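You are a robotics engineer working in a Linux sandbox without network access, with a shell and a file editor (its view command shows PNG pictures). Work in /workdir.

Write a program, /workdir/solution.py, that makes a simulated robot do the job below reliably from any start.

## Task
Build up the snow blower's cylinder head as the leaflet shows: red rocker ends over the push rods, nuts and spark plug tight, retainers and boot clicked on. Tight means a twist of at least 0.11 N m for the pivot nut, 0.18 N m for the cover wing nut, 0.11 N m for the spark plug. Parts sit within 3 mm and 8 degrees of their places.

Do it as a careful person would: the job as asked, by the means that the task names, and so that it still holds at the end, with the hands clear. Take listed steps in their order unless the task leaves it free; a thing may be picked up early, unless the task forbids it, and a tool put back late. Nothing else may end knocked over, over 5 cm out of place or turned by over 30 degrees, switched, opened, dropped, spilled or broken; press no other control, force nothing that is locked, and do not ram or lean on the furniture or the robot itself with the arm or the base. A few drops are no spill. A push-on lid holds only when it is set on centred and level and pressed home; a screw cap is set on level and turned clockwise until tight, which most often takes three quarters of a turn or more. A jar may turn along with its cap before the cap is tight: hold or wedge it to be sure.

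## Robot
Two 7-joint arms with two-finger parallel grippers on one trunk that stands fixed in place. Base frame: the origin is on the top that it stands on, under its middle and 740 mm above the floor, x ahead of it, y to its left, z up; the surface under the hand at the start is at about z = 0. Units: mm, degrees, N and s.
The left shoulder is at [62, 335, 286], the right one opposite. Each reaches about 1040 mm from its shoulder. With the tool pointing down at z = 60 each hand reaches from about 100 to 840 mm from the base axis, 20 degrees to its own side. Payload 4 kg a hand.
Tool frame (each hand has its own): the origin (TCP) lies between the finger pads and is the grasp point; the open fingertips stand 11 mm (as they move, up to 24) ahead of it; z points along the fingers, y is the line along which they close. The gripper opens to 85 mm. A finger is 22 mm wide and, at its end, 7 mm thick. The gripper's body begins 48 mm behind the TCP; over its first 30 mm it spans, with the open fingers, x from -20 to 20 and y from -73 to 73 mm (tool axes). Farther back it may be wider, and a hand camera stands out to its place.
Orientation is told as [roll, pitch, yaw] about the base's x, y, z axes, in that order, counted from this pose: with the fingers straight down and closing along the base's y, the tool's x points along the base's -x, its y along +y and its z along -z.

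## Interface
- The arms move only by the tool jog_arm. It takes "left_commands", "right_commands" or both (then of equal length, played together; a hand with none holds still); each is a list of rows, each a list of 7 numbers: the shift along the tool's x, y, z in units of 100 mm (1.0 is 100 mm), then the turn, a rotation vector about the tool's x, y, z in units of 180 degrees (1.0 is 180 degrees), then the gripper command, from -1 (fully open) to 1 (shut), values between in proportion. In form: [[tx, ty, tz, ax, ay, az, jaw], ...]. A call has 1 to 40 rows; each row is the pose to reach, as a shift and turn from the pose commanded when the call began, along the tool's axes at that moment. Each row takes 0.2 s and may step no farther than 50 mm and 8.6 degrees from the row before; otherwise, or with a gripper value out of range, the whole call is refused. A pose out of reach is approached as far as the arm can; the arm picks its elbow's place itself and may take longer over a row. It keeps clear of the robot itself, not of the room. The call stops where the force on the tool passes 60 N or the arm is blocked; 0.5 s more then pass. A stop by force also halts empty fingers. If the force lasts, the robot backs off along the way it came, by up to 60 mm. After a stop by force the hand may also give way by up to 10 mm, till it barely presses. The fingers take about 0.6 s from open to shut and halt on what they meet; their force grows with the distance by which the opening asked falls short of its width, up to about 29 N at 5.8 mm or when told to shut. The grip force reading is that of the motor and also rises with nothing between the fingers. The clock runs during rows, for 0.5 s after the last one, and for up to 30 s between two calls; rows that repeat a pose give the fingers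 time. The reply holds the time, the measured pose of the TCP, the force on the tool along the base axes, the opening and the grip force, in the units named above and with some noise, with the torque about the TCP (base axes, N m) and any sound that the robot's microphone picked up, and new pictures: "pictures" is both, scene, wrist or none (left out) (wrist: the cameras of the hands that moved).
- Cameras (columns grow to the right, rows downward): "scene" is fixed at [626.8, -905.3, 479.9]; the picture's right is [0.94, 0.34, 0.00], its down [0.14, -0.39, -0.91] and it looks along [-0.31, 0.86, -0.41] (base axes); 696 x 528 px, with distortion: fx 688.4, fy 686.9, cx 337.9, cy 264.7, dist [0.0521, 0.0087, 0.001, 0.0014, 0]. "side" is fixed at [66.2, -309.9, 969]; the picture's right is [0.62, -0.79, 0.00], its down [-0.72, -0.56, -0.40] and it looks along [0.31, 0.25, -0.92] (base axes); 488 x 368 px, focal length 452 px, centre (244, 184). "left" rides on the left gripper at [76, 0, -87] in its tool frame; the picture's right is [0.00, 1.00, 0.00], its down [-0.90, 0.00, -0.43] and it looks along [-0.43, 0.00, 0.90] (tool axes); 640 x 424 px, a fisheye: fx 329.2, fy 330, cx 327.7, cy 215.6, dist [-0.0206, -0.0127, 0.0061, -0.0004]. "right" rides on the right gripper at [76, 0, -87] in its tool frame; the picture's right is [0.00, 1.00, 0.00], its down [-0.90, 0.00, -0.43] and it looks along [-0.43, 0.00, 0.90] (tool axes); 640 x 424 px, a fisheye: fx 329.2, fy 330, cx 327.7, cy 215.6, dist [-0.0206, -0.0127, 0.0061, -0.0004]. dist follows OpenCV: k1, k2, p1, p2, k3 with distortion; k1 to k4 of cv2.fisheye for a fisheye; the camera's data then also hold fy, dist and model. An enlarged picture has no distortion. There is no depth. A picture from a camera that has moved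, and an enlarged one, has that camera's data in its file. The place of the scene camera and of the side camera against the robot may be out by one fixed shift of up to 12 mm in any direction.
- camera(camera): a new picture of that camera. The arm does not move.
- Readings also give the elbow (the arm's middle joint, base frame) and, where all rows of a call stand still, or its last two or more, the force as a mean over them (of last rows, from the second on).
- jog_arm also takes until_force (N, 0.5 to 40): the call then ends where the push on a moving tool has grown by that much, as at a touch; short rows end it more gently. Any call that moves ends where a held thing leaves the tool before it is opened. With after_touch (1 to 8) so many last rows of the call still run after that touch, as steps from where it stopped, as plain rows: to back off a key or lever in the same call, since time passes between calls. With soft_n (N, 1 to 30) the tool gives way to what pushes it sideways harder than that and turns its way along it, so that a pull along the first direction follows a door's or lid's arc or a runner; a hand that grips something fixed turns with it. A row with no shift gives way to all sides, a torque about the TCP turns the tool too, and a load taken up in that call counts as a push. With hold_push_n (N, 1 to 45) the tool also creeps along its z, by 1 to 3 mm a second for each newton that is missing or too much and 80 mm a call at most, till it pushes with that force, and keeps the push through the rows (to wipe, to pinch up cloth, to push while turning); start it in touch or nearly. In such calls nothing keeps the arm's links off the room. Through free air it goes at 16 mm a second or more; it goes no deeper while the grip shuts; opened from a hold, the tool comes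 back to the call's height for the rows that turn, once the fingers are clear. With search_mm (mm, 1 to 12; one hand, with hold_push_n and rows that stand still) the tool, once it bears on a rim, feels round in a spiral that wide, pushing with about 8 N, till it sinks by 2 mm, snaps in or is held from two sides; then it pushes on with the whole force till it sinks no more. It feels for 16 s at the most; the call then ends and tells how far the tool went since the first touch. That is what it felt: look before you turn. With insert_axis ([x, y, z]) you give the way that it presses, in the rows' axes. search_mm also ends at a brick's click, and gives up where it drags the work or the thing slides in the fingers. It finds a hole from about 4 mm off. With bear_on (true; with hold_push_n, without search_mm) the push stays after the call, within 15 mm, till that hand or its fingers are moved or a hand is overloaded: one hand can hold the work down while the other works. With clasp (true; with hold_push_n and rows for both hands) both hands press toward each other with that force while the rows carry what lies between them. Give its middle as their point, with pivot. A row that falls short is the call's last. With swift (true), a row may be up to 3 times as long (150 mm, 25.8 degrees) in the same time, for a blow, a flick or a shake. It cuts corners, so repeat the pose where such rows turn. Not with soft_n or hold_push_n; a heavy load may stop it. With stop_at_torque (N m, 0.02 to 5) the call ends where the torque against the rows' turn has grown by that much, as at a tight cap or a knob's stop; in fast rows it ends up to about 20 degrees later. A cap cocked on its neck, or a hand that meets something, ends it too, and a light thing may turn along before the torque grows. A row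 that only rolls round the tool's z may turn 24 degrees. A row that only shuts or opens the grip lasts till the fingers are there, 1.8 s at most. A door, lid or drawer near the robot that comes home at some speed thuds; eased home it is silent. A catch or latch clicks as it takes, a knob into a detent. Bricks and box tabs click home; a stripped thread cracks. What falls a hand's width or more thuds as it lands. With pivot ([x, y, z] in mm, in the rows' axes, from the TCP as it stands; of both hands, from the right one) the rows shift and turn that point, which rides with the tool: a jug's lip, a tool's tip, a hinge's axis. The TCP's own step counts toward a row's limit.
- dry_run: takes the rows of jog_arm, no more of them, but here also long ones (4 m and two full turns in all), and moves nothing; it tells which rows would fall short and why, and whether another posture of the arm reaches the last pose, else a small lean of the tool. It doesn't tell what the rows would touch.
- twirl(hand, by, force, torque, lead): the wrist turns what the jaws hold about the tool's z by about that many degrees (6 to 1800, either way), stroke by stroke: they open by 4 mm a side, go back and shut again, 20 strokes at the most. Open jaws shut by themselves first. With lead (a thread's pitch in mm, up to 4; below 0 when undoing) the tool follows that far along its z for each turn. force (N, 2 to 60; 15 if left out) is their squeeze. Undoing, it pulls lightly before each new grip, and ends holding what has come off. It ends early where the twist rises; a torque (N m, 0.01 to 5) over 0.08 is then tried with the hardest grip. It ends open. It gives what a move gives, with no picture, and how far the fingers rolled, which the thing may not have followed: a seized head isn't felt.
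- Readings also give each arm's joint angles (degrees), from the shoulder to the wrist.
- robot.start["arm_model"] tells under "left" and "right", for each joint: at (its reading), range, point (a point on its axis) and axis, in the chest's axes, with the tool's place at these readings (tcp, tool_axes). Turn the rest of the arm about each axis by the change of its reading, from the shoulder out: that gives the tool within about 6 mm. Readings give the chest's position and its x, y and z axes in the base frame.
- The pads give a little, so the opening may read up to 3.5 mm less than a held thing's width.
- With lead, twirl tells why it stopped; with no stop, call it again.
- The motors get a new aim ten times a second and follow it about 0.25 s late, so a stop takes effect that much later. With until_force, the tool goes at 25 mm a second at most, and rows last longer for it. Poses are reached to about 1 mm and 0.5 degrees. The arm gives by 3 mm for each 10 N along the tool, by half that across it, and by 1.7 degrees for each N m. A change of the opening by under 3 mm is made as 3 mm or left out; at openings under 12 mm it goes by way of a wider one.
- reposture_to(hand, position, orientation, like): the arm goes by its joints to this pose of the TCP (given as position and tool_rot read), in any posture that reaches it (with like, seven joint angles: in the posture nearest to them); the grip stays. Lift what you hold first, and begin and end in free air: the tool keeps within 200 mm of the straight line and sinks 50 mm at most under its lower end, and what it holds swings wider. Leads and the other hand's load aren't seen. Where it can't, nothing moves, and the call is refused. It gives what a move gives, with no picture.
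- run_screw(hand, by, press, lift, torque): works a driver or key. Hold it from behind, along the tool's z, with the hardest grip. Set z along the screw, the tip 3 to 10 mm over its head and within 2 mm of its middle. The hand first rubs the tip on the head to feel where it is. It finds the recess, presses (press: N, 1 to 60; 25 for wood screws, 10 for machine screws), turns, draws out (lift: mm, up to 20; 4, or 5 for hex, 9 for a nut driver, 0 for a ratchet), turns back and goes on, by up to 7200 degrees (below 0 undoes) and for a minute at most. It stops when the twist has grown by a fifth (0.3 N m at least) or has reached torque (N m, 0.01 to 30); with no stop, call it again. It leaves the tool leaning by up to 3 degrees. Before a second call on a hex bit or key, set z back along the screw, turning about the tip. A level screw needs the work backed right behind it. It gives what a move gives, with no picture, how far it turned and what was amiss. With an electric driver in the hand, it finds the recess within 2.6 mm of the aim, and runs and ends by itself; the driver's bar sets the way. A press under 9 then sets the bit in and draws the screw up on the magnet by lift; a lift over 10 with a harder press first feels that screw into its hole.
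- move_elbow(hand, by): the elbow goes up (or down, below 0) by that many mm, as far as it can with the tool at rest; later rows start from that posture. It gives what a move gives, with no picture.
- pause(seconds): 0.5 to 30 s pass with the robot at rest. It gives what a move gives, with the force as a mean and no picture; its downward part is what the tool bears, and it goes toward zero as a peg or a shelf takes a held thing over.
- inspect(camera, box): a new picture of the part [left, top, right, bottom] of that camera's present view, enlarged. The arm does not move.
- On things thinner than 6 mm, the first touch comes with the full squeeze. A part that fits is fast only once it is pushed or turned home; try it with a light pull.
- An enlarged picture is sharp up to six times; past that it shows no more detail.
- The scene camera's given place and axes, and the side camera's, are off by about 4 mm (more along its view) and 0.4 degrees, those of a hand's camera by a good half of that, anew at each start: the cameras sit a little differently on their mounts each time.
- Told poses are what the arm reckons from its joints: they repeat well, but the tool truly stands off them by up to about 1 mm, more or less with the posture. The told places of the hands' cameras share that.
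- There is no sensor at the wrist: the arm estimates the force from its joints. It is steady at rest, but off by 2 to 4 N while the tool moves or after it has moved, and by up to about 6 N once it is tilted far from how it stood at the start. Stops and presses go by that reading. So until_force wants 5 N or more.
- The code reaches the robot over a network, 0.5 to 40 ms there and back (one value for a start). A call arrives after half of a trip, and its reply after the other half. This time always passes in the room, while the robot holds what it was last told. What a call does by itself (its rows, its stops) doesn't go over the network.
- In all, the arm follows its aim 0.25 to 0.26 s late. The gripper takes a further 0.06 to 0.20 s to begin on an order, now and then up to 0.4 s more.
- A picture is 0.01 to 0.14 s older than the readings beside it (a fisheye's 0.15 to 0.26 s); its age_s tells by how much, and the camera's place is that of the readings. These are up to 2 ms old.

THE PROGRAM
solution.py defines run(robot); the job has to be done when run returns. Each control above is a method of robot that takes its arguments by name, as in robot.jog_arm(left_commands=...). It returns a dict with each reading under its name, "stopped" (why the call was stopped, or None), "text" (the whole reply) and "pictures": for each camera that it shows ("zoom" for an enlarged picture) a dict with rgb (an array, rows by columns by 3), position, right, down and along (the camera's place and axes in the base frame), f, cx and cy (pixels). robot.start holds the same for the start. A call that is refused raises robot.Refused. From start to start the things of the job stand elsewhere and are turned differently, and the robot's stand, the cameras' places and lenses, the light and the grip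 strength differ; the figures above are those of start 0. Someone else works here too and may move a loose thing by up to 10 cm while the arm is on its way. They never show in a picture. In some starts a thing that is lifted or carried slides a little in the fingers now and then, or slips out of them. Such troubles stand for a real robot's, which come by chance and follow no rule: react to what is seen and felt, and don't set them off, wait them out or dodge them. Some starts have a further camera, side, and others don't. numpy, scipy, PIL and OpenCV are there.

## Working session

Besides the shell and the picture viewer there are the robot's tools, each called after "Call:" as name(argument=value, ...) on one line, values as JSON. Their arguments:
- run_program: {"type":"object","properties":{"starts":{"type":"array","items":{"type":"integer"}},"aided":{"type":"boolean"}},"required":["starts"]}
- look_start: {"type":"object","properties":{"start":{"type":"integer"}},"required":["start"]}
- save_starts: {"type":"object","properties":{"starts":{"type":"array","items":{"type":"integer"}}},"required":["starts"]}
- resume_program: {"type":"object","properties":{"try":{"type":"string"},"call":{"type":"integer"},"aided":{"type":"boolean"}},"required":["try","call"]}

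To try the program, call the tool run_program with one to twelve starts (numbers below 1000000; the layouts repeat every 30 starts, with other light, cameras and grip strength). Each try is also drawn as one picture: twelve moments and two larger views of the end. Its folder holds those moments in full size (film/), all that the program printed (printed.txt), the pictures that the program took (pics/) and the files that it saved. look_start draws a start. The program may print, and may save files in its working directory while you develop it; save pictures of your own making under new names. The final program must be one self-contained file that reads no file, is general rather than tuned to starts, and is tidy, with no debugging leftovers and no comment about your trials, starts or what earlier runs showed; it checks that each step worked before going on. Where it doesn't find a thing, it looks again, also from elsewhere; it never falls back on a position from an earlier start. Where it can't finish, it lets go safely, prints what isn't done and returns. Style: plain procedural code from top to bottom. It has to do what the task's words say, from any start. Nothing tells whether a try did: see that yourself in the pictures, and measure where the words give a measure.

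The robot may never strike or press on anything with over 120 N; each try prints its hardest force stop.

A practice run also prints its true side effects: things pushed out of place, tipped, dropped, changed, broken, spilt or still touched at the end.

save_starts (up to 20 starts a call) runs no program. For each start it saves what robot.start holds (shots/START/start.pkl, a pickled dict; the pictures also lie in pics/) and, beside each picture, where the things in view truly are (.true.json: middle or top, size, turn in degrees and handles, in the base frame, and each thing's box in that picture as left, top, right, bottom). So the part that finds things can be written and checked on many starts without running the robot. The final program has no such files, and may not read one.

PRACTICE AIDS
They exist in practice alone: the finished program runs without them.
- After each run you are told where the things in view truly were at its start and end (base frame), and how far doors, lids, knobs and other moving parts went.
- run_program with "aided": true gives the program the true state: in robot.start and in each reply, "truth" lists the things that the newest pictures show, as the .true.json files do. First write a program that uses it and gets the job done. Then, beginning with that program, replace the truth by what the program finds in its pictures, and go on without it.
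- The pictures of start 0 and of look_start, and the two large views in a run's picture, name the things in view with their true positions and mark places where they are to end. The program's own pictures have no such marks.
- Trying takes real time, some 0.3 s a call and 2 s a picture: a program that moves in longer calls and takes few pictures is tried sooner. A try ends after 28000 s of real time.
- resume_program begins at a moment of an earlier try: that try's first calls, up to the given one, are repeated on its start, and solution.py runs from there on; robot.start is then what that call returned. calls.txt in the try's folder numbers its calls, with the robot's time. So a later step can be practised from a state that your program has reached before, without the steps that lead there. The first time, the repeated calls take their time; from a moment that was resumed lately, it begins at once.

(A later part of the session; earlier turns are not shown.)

Call:
run_program(starts=[21,17], aided=true)

```text
start 21: the program ran to its end; ended at 162 s after 88 calls; force stops 0; side effects: none; picture: runs/007_start21/film.png
truly, at the start (base frame, mm): cylinder head middle [375.0, -116.0, 72.0], turned -121.0 degrees; valve spring middle [144.0, -80.0, 11.0], turned 10.0 degrees; push rod middle [187.0, 110.0, 45.0], turned -45.0 degrees; rocker arm middle [213.0, 159.0, 5.0], turned 56.0 degrees; valve spring middle [110.0, -48.0, 11.0], turned 156.0 degrees; push rod middle [301.0, -4.0, 45.0], turned -45.0 degrees; rocker arm middle [264.0, 20.0, 19.0], turned 163.0 degrees; valve cover middle [573.0, -348.0, 52.0], turned 41.0 degrees; spring retainer middle [165.0, 71.0, 16.0], turned -158.0 degrees; pivot nut middle [113.0, 92.0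, 8.0], turned -131.0 degrees; spring retainer middle [204.0, -103.0, 16.0], turned 97.0 degrees; pivot nut middle [90.0, 21.0, 19.0], turned -143.0 degrees; cover wing nut middle [508.0, -438.0, 10.0], turned -99.0 degrees; spark plug middle [507.0, -263.0, 22.0], turned 8.0 degrees; plug boot middle [471.0, -414.0, 10.0], turned -67.0 degrees; parts board middle [541.0, -329.0, 12.0], turned -45.0 degrees
truly, at the end (base frame, mm): cylinder head middle [375.0, -116.0, 72.0], turned -121.0 degrees; valve spring middle [144.0, -80.0, 11.0], turned 10.0 degrees; push rod middle [187.0, 110.0, 45.0], turned -45.0 degrees; rocker arm middle [213.0, 159.0, 5.0], turned 56.0 degrees; valve spring middle [110.0, -48.0, 11.0], turned 156.0 degrees; push rod middle [301.0, -4.0, 45.0], turned -45.0 degrees; rocker arm middle [264.0, 20.0, 19.0], turned 163.0 degrees; valve cover middle [573.0, -348.0, 52.0], turned 41.0 degrees; spring retainer middle [165.0, 71.0, 16.0], turned -158.0 degrees; pivot nut middle [113.0, 92.0, 8.0], turned -131.0 degrees; spring retainer middle [204.0, -103.0, 16.0], turned 97.0 degrees; pivot nut middle [90.0, 21.0, 19.0], turned -143.0 degrees; cover wing nut middle [508.0, -438.0, 10.0], turned -99.0 degrees; spark plug middle [507.0, -263.0, 22.0], turned 8.0 degrees; plug boot middle [471.0, -414.0, 10.0], turned -67.0 degrees
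real 253 cpu 7 views 34 []

start 17: the program crashed; ended at 42 s after 25 calls; force stops 0; side effects: none; picture: runs/007_start17/film.png
truly, at the start (base frame, mm): cylinder head middle [210.0, -31.0, 72.0], turned 5.0 degrees; valve spring middle [229.0, 257.0, 23.0], turned 27.0 degrees; push rod middle [360.0, 295.0, 45.0], turned -90.0 degrees; rocker arm middle [326.0, 242.0, 19.0], turned -90.0 degrees; valve spring middle [192.0, 197.0, 10.0], turned -93.0 degrees; push rod middle [360.0, 135.0, 45.0], turned -90.0 degrees; rocker arm middle [377.0, 203.0, 19.0], turned -94.0 degrees; valve cover middle [300.0, -313.0, 52.0], turned -90.0 degrees; spring retainer middle [251.0, 324.0, 10.0], turned 140.0 degrees; pivot nut middle [298.0, 295.0, 19.0], turned -90.0 degrees; spring retainer middle [238.0, 135.0, 16.0], turned -90.0 degrees; pivot nut middle [335.0, 102.0, 8.0], turned 180.0 degrees; cover wing nut middle [222.0, -208.0, 21.0], turned -40.0 degrees; spark plug middle [299.0, -169.0, 22.0], turned -99.0 degrees; plug boot middle [189.0, -276.0, 10.0], turned -158.0 degrees; leaflet middle [533.0, -158.0, 133.0], turned -97.0 degrees
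truly, at the end (base frame, mm): cylinder head middle [210.0, -31.0, 72.0], turned 5.0 degrees; valve spring middle [229.0, 257.0, 23.0], turned 27.0 degrees; push rod middle [360.0, 295.0, 45.0], turned -90.0 degrees; rocker arm middle [326.0, 242.0, 19.0], turned -90.0 degrees; valve spring middle [192.0, 197.0, 10.0], turned -93.0 degrees; push rod middle [360.0, 135.0, 45.0], turned -90.0 degrees; rocker arm middle [377.0, 203.0, 19.0], turned -94.0 degrees; valve cover middle [300.0, -313.0, 52.0], turned -90.0 degrees; spring retainer middle [251.0, 324.0, 10.0], turned 140.0 degrees; pivot nut middle [298.0, 295.0, 19.0], turned -90.0 degrees; spring retainer middle [238.0, 135.0, 16.0], turned -90.0 degrees; pivot nut middle [335.0, 102.0, 8.0], turned 180.0 degrees; cover wing nut middle [222.0, -208.0, 21.0], turned -40.0 degrees; spark plug middle [299.0, -169.0, 22.0], turned -99.0 degrees; plug boot middle [189.0, -276.0, 10.0], turned -158.0 degrees; parts board middle [300.0, -265.0, 12.0], turned -90.0 degrees
the left hand was stopped on its way
the left hand was stopped on its way
Traceback (most recent call last):
  File "solution.py", line 718, in run
    activate(h); DBG['tag']='calib'
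    ~~~~~~~~^^^
  File "solution.py", line 547, in activate
    park(other(hand))
    ~~~~^^^^^^^^^^^^^
  File "solution.py", line 541, in park
    travel(hand, ready_pose(hand))
    ~~~~~~^^^^^^^^^^^^^^^^^^^^^^^^
  File "solution.py", line 528, in travel
    if not follow(hand, route(hand, goal, load) + [goal] * 2):
                        ~~~~~^^^^^^^^^^^^^^^^^^
  File "solution.py", line 515, in route
    raise Trouble("no free way for the %s hand" % hand)
<run_path>.Trouble: no free way for the left hand
```

```bash
cd /workdir && ls && wc -l src/*.py dev/*.py && ls runs
```

```text
dev
pics
runs
shots
solution.py
src
start0
tmp
  177 src/10_geometry.py
  100 src/20_models.py
  284 src/30_arms.py
   99 src/40_cameras.py
   37 dev/collect.py
   13 dev/e1.py
   21 dev/e2.py
   24 dev/e3.py
   94 dev/fit0.py
   72 dev/lib0.py
   21 dev/m_head.py
   38 dev/rec.py
    8 dev/t.py
    1 dev/truthdata.py
   19 dev/util.py
 1008 total
003_start0
004_start0
005_start21
005_start26
005_start5
005_start6
006_start0
007_start17
007_start21
```

```bash
cd /workdir && cat src/10_geometry.py src/20_models.py
```

```text
import cv2
import numpy as np
from scipy.spatial import ConvexHull, cKDTree
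from scipy.spatial.transform import Rotation

# --------------------------------------------------------------------------------------
# Geometry. Units are mm and degrees; a pose is a 4x4 matrix.
# --------------------------------------------------------------------------------------

X, Y, Z = np.eye(3)


def unit(v):
    v = np.asarray(v, float)
    return v / (np.linalg.norm(v, axis=-1, keepdims=True) + 1e-12)


def norm(v):
    return float(np.linalg.norm(v))


def angle(a, b):
    return float(np.degrees(np.arccos(np.clip(unit(a) @ unit(b), -1, 1))))


def wrap(degrees):
    return (degrees + 180) % 360 - 180


def turn(rotvec):
    return cv2.Rodrigues(np.radians(np.asarray(rotvec, float)))[0]


def rotvec_of(R):
    return np.degrees(Rotation.from_matrix(R[:3, :3]).as_rotvec())


def turn_between(a, b):
    axis = np.cross(a, b)
    if norm(axis) < 1e-9:
        axis = np.cross(a, X if abs(a[0]) < 0.9 else Y)
    return turn(unit(axis) * angle(a, b))


def pose(R=None, p=(0, 0, 0)):
    T = np.eye(4)
    if R is not None:
        T[:3, :3] = R[:3, :3]
    T[:3, 3] = p
    return T


def upright(x, y, z, yaw):
    return pose(turn(Z * yaw), (x, y, z))


def yaw_of(T):
    return float(np.degrees(np.arctan2(T[1, 0], T[0, 0])))


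def inv(T):
    return pose(T[:3, :3].T, -T[:3, :3].T @ T[:3, 3])


def apply(T, points):
    return np.asarray(points, float) @ T[:3, :3].T + T[:3, 3]


def shifted(T, by):
    return pose(T, T[:3, 3] + by)


def nudged(T, step):
    """The pose after a shift step[:3] and a turn step[3:] about its own origin."""
    return pose(turn(step[3:]) @ T[:3, :3], T[:3, 3] + step[:3])


def step_between(A, B):
    return np.r_[B[:3, 3] - A[:3, 3], rotvec_of(B[:3, :3] @ A[:3, :3].T)]


# --------------------------------------------------------------------------------------
# Shapes are unions of convex solids, with sample points on their edges and faces.
# --------------------------------------------------------------------------------------


def solid(points, colour, traced=True):
    """The convex hull of the points. Only a traced solid's edges are sought in pictures."""
    points = np.asarray(points, float)
    hull = ConvexHull(points)
    normals = hull.equations[:, :3]
    face, corner = np.nonzero((hull.neighbors > np.arange(len(normals))[:, None])
                              & ((normals[:, None] * normals[hull.neighbors]).sum(axis=2) < 0.99999))
    edges = np.stack([points[hull.simplices[face, corner - 1]], points[hull.simplices[face, corner - 2]],
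                      normals[face], normals[hull.neighbors[face, corner]]], axis=1)
    return {"corners": points[hull.vertices], "faces": points[hull.simplices], "edges": edges,
            "planes": np.unique(hull.equations.round(6), axis=0), "colour": colour, "traced": traced}


def block(xs, ys, zs, colour, traced=True):
    return solid([(x, y, z) for x in xs for y in ys for z in zs], colour, traced)


def lathe(profile, colour, at=(0, 0), sides=36, phase=0, traced=True):
    """A convex solid of revolution about z; the profile lists (radius, height)."""
    a = np.radians(phase + np.arange(sides) * 360 / sides)
    return solid([(at[0] + r * np.cos(t), at[1] + r * np.sin(t), z) for r, z in profile for t in a], colour, traced)


def post(radius, z0, z1, colour, at=(0, 0), **more):
    return lathe([(radius, z0), (radius, z1)], colour, at, **more)


def inside(body, points, depth):
    within = ((points > body["corners"].min(axis=0)) & (points < body["corners"].max(axis=0))).all(axis=1)
    within[within] = (points[within] @ body["planes"][:, :3].T + body["planes"][:, 3]).max(axis=1) < -depth
    return within


def face_points(body, spacing):
    """Points spread over the faces, in strips along each triangle's longest side."""
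    found = []
    for corners in body["faces"]:
        sides = np.linalg.norm(corners - corners[[1, 2, 0]], axis=1)
        a, b, c = np.roll(corners, -sides.argmax(), axis=0)
        u = np.linspace(0, 1, int(sides.max() / spacing * 1.3) + 2)[:, None, None]
        v = np.linspace(0, 1, int(sides.min() / spacing * 1.3) + 2)[None, :, None]
        tip, near, far = (a, b, c) if sides.argmin() == (sides.argmax() + 1) % 3 else (b, a, c)
        found.append((tip + u * (near - tip + v * (far - near))).reshape(-1, 3))
    points = np.concatenate(found)
    return points[np.unique(np.round(points / spacing) @ [1, 1e3, 1e6], return_index=True)[1]]


def shape(solids, holes=(), trace_step=1.5, cloud_step=2.5):
    """Holes are (x, y, z, radius, side): round mouths that open along side * z."""
    rows = [np.zeros((0, 14))]
    for body in solids:
        if body["traced"]:
            length = np.linalg.norm(body["edges"][:, 1] - body["edges"][:, 0], axis=1)
            count = np.maximum(1, np.round(length / trace_step)).astype(int)
            a, b, n1, n2 = np.repeat(body["edges"], count, axis=0).transpose(1, 0, 2)
            share = np.concatenate([(np.arange(n) + 0.5) / n for n in count])[:, None]
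            rows.append(np.c_[a + share * (b - a), unit(b - a), n1, n2, np.repeat(np.minimum(1, length / trace_step), count),
                              np.zeros(len(a))])
    for x, y, z, radius, side in holes:
        for t in np.linspace(0, 2 * np.pi, 24, endpoint=False):
            c, s = np.cos(t), np.sin(t)
            rows.append([[x + radius * c, y + radius * s, z, -s, c, 0, 0, 0, side, 0, 0, side, 1, 1]])
    rows = np.concatenate(rows)
    cloud = np.concatenate([face_points(body, cloud_step) for body in solids])
    for body in solids:
        rows = rows[~inside(body, rows[:, :3], 0.05)]
        cloud = cloud[~inside(body, cloud, 0.05)]
    corners = np.concatenate([body["corners"] for body in solids])
    return {"solids": solids, "holes": holes, "points": rows[:, :3], "along": rows[:, 3:6], "n1": rows[:, 6:9],
            "n2": rows[:, 9:12], "weight": rows[:, 12],
            "sharp": ((rows[:, 6:9] * rows[:, 9:12]).sum(1) < 0.8) | (rows[:, 13] > 0),
            "cloud": np.concatenate([cloud, corners]), "corners": corners,
            "radius": np.linalg.norm(corners, axis=1).max()}


def hidden_by(solids, points, eye):
    """Which of the points the solids hide from the eye (all in the solids' frame)."""
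    hidden = np.zeros(len(points), bool)
    sight = unit(points - eye)
    for body in solids:
        middle = body["corners"].mean(axis=0)
        reach = np.linalg.norm(body["corners"] - middle, axis=1).max()
        near = np.flatnonzero(~hidden & (norm(middle - eye) ** 2 - (sight @ (middle - eye)) ** 2 < reach ** 2))
        if len(near):
            normals, offsets = body["planes"][:, :3], body["planes"][:, 3] + 0.08
            a, b = points[near] @ normals.T + offsets, normals @ eye + offsets
            t = a / np.where(np.abs(a - b) < 1e-9, 1e-9, a - b)
            enter = np.where(a > 0, np.where(b < 0, t, 2), 0).max(axis=1)
            leave = np.where((a <= 0) & (b > 0), t, 1).min(axis=1)
            hidden[near] = enter < leave
    return hidden


# --------------------------------------------------------------------------------------
# The things of the job. A part's origin is its middle, and its z points up once it is fitted.
# --------------------------------------------------------------------------------------

DECK = 50.0
VALVES_X = (0.0, -48.0)
VALVE_Y, ROD_Y = -30.0, 30.0
CENTRE_STUD = (-24.0, 0.0)
PLUG_HOLE = (67.0, 0.0)


def head_shape():
    solids = [block((-100, 100), (-75, 75), (0, 14), "pine", False),
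              block((-85, 85), (-60, 60), (14, DECK), "deck"),
              post(11.5, DECK, 54, "deck", PLUG_HOLE),
              lathe([(3, DECK), (3, 142.8), (1.8, 144)], "steel", CENTRE_STUD, 24)]
    holes = [(*PLUG_HOLE, 54, 7.25, 1)]
    for side in (-1, 1):
        solids += [post(7.3, DECK, 57, "dark", (71, 42 * side), sides=6, phase=30),
                   block((-71, 23), (46 * side, 49 * side), (DECK, 56), "deck"),
                   block((-24 + 44 * side, -24 + 47 * side), (-49, 49), (DECK, 56), "deck")]
    for x in VALVES_X:
        solids += [lathe([(6.7, DECK), (6.7, 58), (3.7, 61.5)], "brass", (x, VALVE_Y), 24),
                   lathe([(3, DECK), (3, 84), (2, 85)], "steel", (x, VALVE_Y), 24),
                   lathe([(3, 85.5), (3, 107), (2, 108)], "dark", (x, 0), 24),
                   block((x - 10.5, x + 10.5), (-6.6, 6.6), (DECK, 85.5), "deck"),
                   block((x - 10.5, x - 8), (-6.6, 6.6), (85.5, 91), "deck"),
                   block((x + 8, x + 10.5), (-6.6, 6.6), (85.5, 91), "deck")]
        holes.append((x, ROD_Y, DECK, 3.6, 1))
    return shape(solids, holes, 2.5, 3)


def bore(radius, z0, z1):
    return [(0, 0, z0, radius, -1), (0, 0, z1, radius, 1)]


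def make_shapes():
    wings = [solid([(side * x, y, z) for x, z in ((7, -7), (7, 1), (14, 9), (18.5, 9), (18.5, 2)) for y in (-1.8, 1.8)],
                   "steel") for side in (-1, 1)]
    nose = solid([(x, y, z) for x in (-5, 5) for y, z in ((-12, -6.5), (-12, 2), (-24, 0.5), (-36, -3.5), (-36, -6.5))],
                 "dark")
    return {
        "head": head_shape(),
        "spring": shape([post(10, -11, 11, "dark")], bore(7.5, -11, 11)),
        "retainer": shape([post(11, -4, 4, "gold")], bore(4.7, -4, 4)),
        "rod": shape([lathe([(2, -33), (3, -32), (3, 32), (2, 33)], "steel", sides=24)]),
        "rocker": shape([block((-7, 7), (-12, 12), (-6.5, 3.5), "dark"), block((-5.7, 5.7), (12, 36), (-6.5, 2), "dark"),
                         nose, post(4.6, 2, 6.5, "red", (0, 30), sides=6, phase=30)], bore(3.5, -6.5, 3.5)),
        "nut": shape([post(8.3, -6.5, 6.5, "steel")], bore(3.2, -6.5, 6.5)),
        "plug": shape([lathe([(5.5, -30), (7, -28.5), (7, -17)], "dark"), post(11.5, -17, -6, "steel", sides=6, phase=30),
                       lathe([(5.8, -6), (5.8, 21), (4.5, 23)], "white"), post(2.6, 23, 30, "steel", sides=24)]),
        "cover": shape([block((-51, 51), (-53, 53), (-39.5, 27), "orange"), post(15, 27, 39.5, "orange")],
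                       [(0, 0, 39.5, 4, 1)], 3, 4),
        "wing nut": shape([post(8, -9, 2, "steel"), *wings], bore(3.3, -9, 2)),
        "boot": shape([lathe([(10, -20), (10, 16), (7, 20)], "dark")], [(0, 0, -20, 6.2, -1)]),
        "small board": shape([block((-100, 100), (-85, 85), (0, 12), "board"),
                              *[post(10, 12, 32, "pine", (x, 60)) for x in (-80, 80)],
                              *[post(6, 12, 20, "pine", (x, -60)) for x in (-27, 27)]], (), 3, 3),
        "large board": shape([block((-110, 110), (-85, 85), (0, 12), "board"),
                              post(14, 12, 23, "pine", (-65, 60)), post(4.5, 12, 22, "pine", (-65, 0))], (), 3, 3),
        "leaflet": shape([solid([(x, y + t, z) for x in (-210, 210) for y, z in ((0, 0), (140, 264)) for t in (0, 4)],
                                "paper")], (), 8, 10),
        "trunk": shape([post(52, 0, 45, "robot", traced=False), post(48, 45, 64, "robot", traced=False),
                        post(34, 64, 86, "robot", traced=False), block((-115, 70), (-28, 28), (84, 105), "robot", False),
                        solid([(x + 18 * np.cos(t), 18 * np.sin(t), z) for x, z in ((0, 105), (-110, 750))
                               for t in np.arange(12) * np.pi / 6], "robot", False)], (), 3, 5),
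    }


SHAPES = make_shapes()


def fingertip(gap):
    """How far the fingertips stand ahead of the TCP at this opening."""
    return float(np.sqrt(57.5 ** 2 - (gap / 2 - 5.7) ** 2) - 33)


def finger_solids(narrow, wide):
    """The room that the fingers take up between two openings."""
    solids = []
    inner, outer, tip, back = narrow / 2, wide / 2, fingertip(narrow), fingertip(wide)
    for side in (-1, 1):
        for section in ([(11, inner, tip), (11, outer + 7.5, tip), (11, inner, back - 38), (11, outer + 7.5, back - 38)],
                        [(8, outer + 6, tip - 3), (8, outer + 13, tip - 3), (13.5, outer + 6, back - 40),
                         (13.5, outer + 27, back - 40)],
                        [(19.5, inner, tip - 37), (19.5, outer + 14, tip - 37), (19.5, outer + 33, tip - 46),
                         (19.5, max(63, outer + 33), -58), (19.5, 70, -98), (19.5, 5, -98)]):
            solids.append(solid([(s * x, side * y, z) for x, y, z in section for s in (-1, 1)], "robot", False))
    return solids


PALM = [block((-20, 20), (-36, 36), (-80, -52), "robot", False),
        lathe([(30, -78), (39, -95), (39, -140)], "robot", sides=12, traced=False),
        solid([(x, y, z) for x, z in ((35, -122), (60, -98), (88, -88), (101, -116), (40, -142)) for y in (-16, 16)],
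              "robot", False),
        block((-68, -35), (-16, 16), (-136, -87), "robot", False),
        block((0, 76), (-49, 49), (-182, -140), "robot", False),
        post(49, -360, -140, "robot", sides=12, traced=False)]
```

```bash
cd /workdir && cat src/30_arms.py src/40_cameras.py
```

```text
# --------------------------------------------------------------------------------------
# What is known during a run
# --------------------------------------------------------------------------------------

HANDS = ("left", "right")
OPEN = 85.3
state = {}      # the robot, its latest reading, each hand's commanded pose and opening, the bench's axes
things = {}     # name -> {"kind", "pose"} for everything that has been located


class Trouble(Exception):
    """A step did not work as planned."""


def control(name, **arguments):
    reply = getattr(state["robot"], name)(**arguments)
    if "right_position" in reply:
        state["reading"] = reply
    return reply


def tool_pose(hand):
    reading = state["reading"]
    R = Rotation.from_euler("xyz", reading[hand + "_tool_rot"], degrees=True).as_matrix()
    return pose(R @ np.diag([-1.0, 1.0, -1.0]), reading[hand + "_position"])


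def finger_gap(hand):
    return state["reading"][hand + "_finger_gap"]


def tool_force(hand):
    return np.array(state["reading"][hand + "_contact_force"], float)


def other(hand):
    return HANDS[hand == "left"]


# --------------------------------------------------------------------------------------
# Reach and clearance
# --------------------------------------------------------------------------------------

UPPER_ARM, FOREARM, WRIST = 421.0, 314.5, 309.5
BACK_WALL = 265     # the bench's post and back wall stand this far behind the row of parts boards


def shoulder(hand):
    return np.array([60.0, 330.0 if hand == "left" else -330.0, 286.0])


def arm_line(hand, position, axis):
    """Elbow and wrist for a TCP position and tool axis, with the elbow as high as it goes."""
    wrist = position - WRIST * axis
    span = np.clip(norm(wrist - shoulder(hand)), 120, UPPER_ARM + FOREARM - 1)
    out = unit(wrist - shoulder(hand))
    along = (span ** 2 + UPPER_ARM ** 2 - FOREARM ** 2) / (2 * span)
    return shoulder(hand) + along * out + np.sqrt(UPPER_ARM ** 2 - along ** 2) * unit(Z - out * out[2]), wrist


def rolled(hand, position, axis, roll):
    """The tool pose at which the last joint stands at about this angle."""
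    elbow, wrist = arm_line(hand, position, axis)
    y = unit(np.cross(axis, wrist - elbow))
    R = np.column_stack([np.cross(y, axis), y, axis])
    return pose(R @ turn(-Z * roll), position)


def roll_of(hand, T):
    R = rolled(hand, T[:3, 3], T[:3, 2], 0)[:3, :3].T @ T[:3, :3]
    return -yaw_of(R)


def reach_margin(hand, T):
    """Roughly how many degrees the arm stays inside its limits at this tool pose."""
    elbow, wrist = arm_line(hand, T[:3, 3], T[:3, 2])
    out = wrist - shoulder(hand)
    bend = angle(wrist - elbow, T[:3, 2])
    return min((norm(out) - 250) / 3, (725 - norm(out)) / 2, (norm(out[:2]) - 90) / 3, 114 - bend, bend - 15,
               165 - abs(roll_of(hand, T)))


def hull_of(solids):
    return {"planes": np.concatenate([body["planes"] for body in solids]).astype(np.float32),
            "starts": np.cumsum([0] + [len(body["planes"]) for body in solids[:-1]]),
            "corners": np.concatenate([body["corners"] for body in solids])}


PALM_HULL = hull_of(PALM)
FINGER_HULLS = {}


def finger_hull(narrow, wide):
    key = (round(narrow), round(wide))
    if key not in FINGER_HULLS:
        FINGER_HULLS[key] = hull_of(finger_solids(*key))
    return FINGER_HULLS[key]


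def hull_distance(hull, points):
    """A lower bound of the distance from the points to the hull, in its own frame (30 at most)."""
    near = points[((points > hull["corners"].min(axis=0) - 30) & (points < hull["corners"].max(axis=0) + 30)).all(axis=1)]
    if not len(near):
        return 30.0
    heights = hull["planes"][:, :3] @ near.T.astype(np.float32) + hull["planes"][:, 3:]
    return min(30.0, min(float(part.max(axis=0).min()) for part in np.split(heights, hull["starts"][1:])))


def obstacles(but=(), around=None, radius=420):
    cloud = np.concatenate([apply(thing["pose"], SHAPES[thing["kind"]]["cloud"])
                            for name, thing in things.items() if name not in but])
    return cloud if around is None else cloud[np.linalg.norm(cloud - around, axis=1) < radius]


def finger_clearance(T, narrow, wide, cloud):
    hull = finger_hull(narrow, wide)
    return min(apply(T, hull["corners"])[:, 2].min(), hull_distance(hull, apply(inv(T), cloud)))


def palm_clearance(T, cloud):
    return min(apply(T, PALM_HULL["corners"])[:, 2].min(), hull_distance(PALM_HULL, apply(inv(T), cloud)))


def arm_points(hand, T):
    elbow, wrist = arm_line(hand, T[:3, 3], T[:3, 2])
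    return np.concatenate([np.linspace(shoulder(hand), elbow, 5)[2:], np.linspace(elbow, wrist, 6),
                           np.linspace(wrist, T[:3, 3] - 50 * T[:3, 2], 5)])


def wall_clearance(hand, T):
    if "bench" not in state:
        return 100.0
    to_bench = inv(state["bench"])
    corners = np.concatenate([PALM_HULL["corners"], finger_hull(OPEN, OPEN)["corners"]])
    return BACK_WALL - max(apply(to_bench, arm_points(hand, T))[:, 1].max() + 60, apply(to_bench @ T, corners)[:, 1].max())


def arm_clearance(hand, T):
    """How far the arm's links stay from the back wall and the trunk's pole."""
    pole = np.linspace((0, 0, 105), (-110, 0, 750), 14)
    links = arm_points(hand, T)[:-2]
    return min(wall_clearance(hand, T), np.linalg.norm(links[:, None] - pole, axis=2).min() - 72)


def pose_is_free(hand, T, cloud, gap=OPEN, margin=12):
    return (reach_margin(hand, T) > 0 and arm_clearance(hand, T) > 0 and palm_clearance(T, cloud) > margin
            and finger_clearance(T, gap, gap, cloud) > margin)


# --------------------------------------------------------------------------------------
# Moving
# --------------------------------------------------------------------------------------

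CRUISE = 185    # the height at which a hand and its load clear everything on the bench


def rows_for(hand, path):
    to_tool = inv(state["aim"][hand])
    jaw = float(np.clip(1 - 2 * state["opening"][hand] / OPEN, -1, 1))
    return [[*map(float, np.r_[(to_tool @ T)[:3, 3] / 100, rotvec_of(to_tool @ T) / 180]), jaw] for T in path]


def follow(hand, path, **options):
    """Runs through the poses, one a row. Tells whether the hand got to the end."""
    for first in range(0, len(path), 20 if len(path) > 40 else 40):
        part = path[first:first + (20 if len(path) > 40 else 40)]
        reply = control("jog_arm", **{hand + "_commands": rows_for(hand, part)}, **options)
        short = norm(tool_pose(hand)[:3, 3] - part[-1][:3, 3]) > 10 or "out of reach" in reply["text"]
        stopped = bool(reply["stopped"]) or short
        state["aim"][hand] = tool_pose(hand) if stopped or "hold_push_n" in options else part[-1]
        if stopped:
            return False
    return True


def straight(A, B, stride=45.0):
    step = step_between(A, B)
    n = int(max(1, np.ceil(norm(step[:3]) / stride), np.ceil(norm(step[3:]) / 8)))
    return [nudged(A, step * (i + 1) / n) for i in range(n)]


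def glide(hand, T, stride=45.0, rest=0, **options):
    return follow(hand, straight(state["aim"][hand], T, stride) + [T] * rest, **options)


def set_opening(hand, gap):
    state["opening"][hand] = gap
    follow(hand, [state["aim"][hand]])


def sweep(hand, A, B, via=()):
    """Poses from A to B through the points via, with the wrist rolling the way that its joint allows."""
    roll_a, roll_b = roll_of(hand, A), roll_of(hand, B)
    if abs(roll_a) > 120 and A is state["aim"][hand]:
        last_joint = state["reading"][hand + "_joint angles"][6] * (1 if hand == "right" else -1)
        roll_a = last_joint + wrap(roll_a - last_joint)
    knots = np.array([A[:3, 3], *via, B[:3, 3]])
    marks = np.r_[0, np.cumsum(np.linalg.norm(np.diff(knots, axis=0), axis=1) + 1e-3)]
    n = int(max(1, marks[-1] / 45, abs(roll_b - roll_a) / 12))
    while True:
        path = [rolled(hand, np.array([np.interp(t * marks[-1], marks, knots[:, i]) for i in range(3)]),
                       unit((1 - t) * A[:3, 2] + t * B[:3, 2]), (1 - t) * roll_a + t * roll_b)
                for t in np.linspace(0, 1, n + 1)]
        steps = np.array([step_between(a, b) for a, b in zip(path, path[1:])])
        excess = max(np.linalg.norm(steps[:, :3], axis=1).max() / 48, np.linalg.norm(steps[:, 3:], axis=1).max() / 8.3)
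        if excess <= 1 or n > 150:
            return path[1:] if excess <= 1 else None
        n = max(n + 1, int(n * min(excess, 1.5)))


def route(hand, goal, load=0):
    """A free way to the goal, over the things on the bench. The load hangs that far below the TCP."""
    start = state["aim"][hand]
    cloud = obstacles(but=[state["held"][hand]])[::3]
    gap = max(state["opening"][hand], finger_gap(hand))
    middle = (start[:3, 3] + goal[:3, 3]) / 2
    outward = unit((middle - shoulder(hand)) * [1, 1, 0])
    best, best_margin = None, -np.inf
    for height in (0, CRUISE + load, CRUISE + load + 60):
        A, B = [T if T[2, 3] >= height else shifted(T, Z * (height - T[2, 3])) for T in (start, goal)]
        for bulge in (0, 80, 160):
            across = sweep(hand, A, B, [(A[:3, 3] + B[:3, 3]) / 2 + outward * bulge] if bulge else ())
            if across is None:
                continue
            ends = min(10, reach_margin(hand, start), reach_margin(hand, goal))
            walls = min(5, arm_clearance(hand, start), arm_clearance(hand, goal))
            margin = min(min(reach_margin(hand, T) - ends + 8, arm_clearance(hand, T) - walls + 3,
                             min(palm_clearance(T, cloud), finger_clearance(T, gap, gap, cloud),
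                                 finger_clearance(shifted(T, -Z * load), gap, gap, cloud)) - 15) for T in across)
            if margin > best_margin:
                best_margin = margin
                best = (straight(start, A) if A is not start else []) + across + (straight(B, goal) if B is not goal else [])
            if margin >= 0:
                return best
    if best_margin < -12:
        raise Trouble("no free way for the %s hand" % hand)
    return best


def raise_elbow(hand):
    T = tool_pose(hand)
    lack = arm_line(hand, T[:3, 3], T[:3, 2])[0][2] - state["reading"][hand + "_elbow"][2]
    if lack > 15:
        control("move_elbow", hand=hand, by=float(lack))


def travel(hand, goal, load=0):
    raise_elbow(hand)
    if not follow(hand, route(hand, goal, load) + [goal] * 2):
        raise Trouble("the %s hand was stopped on its way" % hand)


def ready_pose(hand):
    along, back = state["bench"][:3, 0], state["bench"][:3, 1]
    return rolled(hand, shoulder(hand) + 330 * unit(along + (-0.15 if hand == "left" else 0.6) * back) + 40 * Z, -Z, 0)


def park(hand):
    """Raises the arm out of the other one's way."""
    if not state["parked"][hand]:
        along = state["bench"][:3, 0]
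        travel(hand, ready_pose(hand))
        follow(hand, sweep(hand, state["aim"][hand], rolled(hand, shoulder(hand) + 450 * along + 630 * Z, along, 0)))
        state["parked"][hand] = True


def activate(hand):
    park(other(hand))
    if state["parked"][hand]:
        follow(hand, sweep(hand, state["aim"][hand], ready_pose(hand)))
        state["parked"][hand] = False
    state["hand"] = hand


def begin(robot):
    state.clear()
    things.clear()
    state.update(robot=robot, reading=robot.start, opening={hand: OPEN for hand in HANDS},
                 held={hand: None for hand in HANDS}, parked={hand: False for hand in HANDS},
                 lens=robot.start["pictures"], mount={}, hand="right")
    state["aim"] = {hand: tool_pose(hand) for hand in HANDS}
    things["trunk"] = {"kind": "trunk", "pose": np.eye(4)}


# --------------------------------------------------------------------------------------
# Pictures. A view is an enlarged, undistorted picture of a hand camera with that camera's pose.
# --------------------------------------------------------------------------------------

CAMERA = pose(np.column_stack([Y, unit([-0.9026, 0, -0.4305]), unit([-0.4305, 0, 0.9026])]), (76, 0, -87))


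def mount(hand):
    """The camera's pose on the hand, with the correction found by calibration."""
    return CAMERA @ nudged(np.eye(4), state["mount"].get(hand, np.zeros(6)))


def fisheye_pixels(hand, rays):
    lens = state["lens"][hand]
    off_axis = np.hypot(rays[:, 0], rays[:, 1]) + 1e-9
    theta = np.arctan2(off_axis, rays[:, 2])
    bent = theta * np.polyval([*lens["dist"][::-1], 1], theta ** 2)
    return rays[:, :2] * (bent / off_axis)[:, None] * (lens["f"], lens["fy"]) + (lens["cx"], lens["cy"])


def snap(hand, target, radius):
    """A view of the ball of this radius round the target."""
    middle = apply(inv(tool_pose(hand) @ mount(hand)), target)
    u, v = fisheye_pixels(hand, middle[None])[0]
    half = max(36, state["lens"][hand]["f"] * np.arctan(radius / norm(middle)))
    height, width = state["lens"][hand]["rgb"].shape[:2]
    u, v = np.clip(u, 0, width), np.clip(v, 0, height)
    box = [int(max(0, u - half)), int(max(0, v - half)), int(min(width, u + half)), int(min(height, v + half))]
    picture = control("inspect", camera=hand, box=box)["pictures"]["zoom"]
    return make_view(picture, hand, tool_pose(hand), finger_gap(hand))


def make_view(picture, hand, tool, gap):
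    return {"hand": hand, "tool": tool, "gap": gap, "pose": tool @ mount(hand), "f": picture["f"], "rgb": picture["rgb"],
            "centre": np.array([picture["cx"], picture["cy"]]),
            "smooth": cv2.GaussianBlur(picture["rgb"].astype(np.float32), (0, 0), 0.8)}


def pixels(view, points):
    local = apply(inv(view["pose"]), points)
    return local[..., :2] / np.maximum(local[..., 2:], 1) * view["f"] + view["centre"]


def eye_of(view):
    return view["pose"][:3, 3]


def sight_is_clear(eye, target, but=()):
    probes = target + np.array([(0, 0, 0), (9, 0, 0), (-9, 0, 0), (0, 9, 0), (0, -9, 0)])
    for name, thing in things.items():
        if name not in but and thing["kind"] in ("head", "cover", "trunk", "leaflet"):
            to_thing = inv(thing["pose"])
            if hidden_by(SHAPES[thing["kind"]]["solids"], apply(to_thing, probes), apply(to_thing, eye)).any():
                return False
    return True


def viewpoints(hand, target, distance, leans=(0, 14, 28), but=()):
    """Free tool poses from which the camera sees the target a little above its picture's middle."""
    cloud = obstacles(but=[state["held"][hand]], around=target, radius=distance + 300)[::3]
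    sight = CAMERA[:3, :3] @ unit([0, -0.14, 1])
    found = []
    for lean in leans:
        for yaw in range(0, 360, 20):
            R = turn(Z * yaw) @ turn(Y * lean) @ np.diag([-1.0, 1.0, -1.0])
            eye = target - distance * R @ sight
            T = pose(R, eye - R @ CAMERA[:3, 3])
            if reach_margin(hand, T) > 4 and pose_is_free(hand, T, cloud, margin=18) and sight_is_clear(eye, target, but):
                found.append(T)
    return found


def effort(hand, T):
    """About how many seconds the hand needs to get there."""
    now = state["aim"][hand]
    return max(norm(T[:3, 3] - now[:3, 3]) / 220, abs(roll_of(hand, T) - roll_of(hand, now)) / 42)


def sight_from(T, target):
    return target - apply(T, CAMERA[:3, 3])


def pick_viewpoints(hand, target, candidates, count, apart, seen_from=()):
    """Viewpoints that are near at hand and whose lines of sight lie about this many degrees apart."""
    chosen, sights = [], [target - eye for eye in seen_from]
    while candidates and len(chosen) < count:
        best = min(candidates, key=lambda T: effort(hand, T)
                   + 0.5 * sum(max(0, apart - angle(sight_from(T, target), s)) for s in sights))
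        candidates = [T for T in candidates if T is not best]
        chosen.append(best)
        sights.append(sight_from(best, target))
    return chosen


def look_from(hand, T, target, radius):
    travel(hand, T)
    return snap(hand, target, radius)
```

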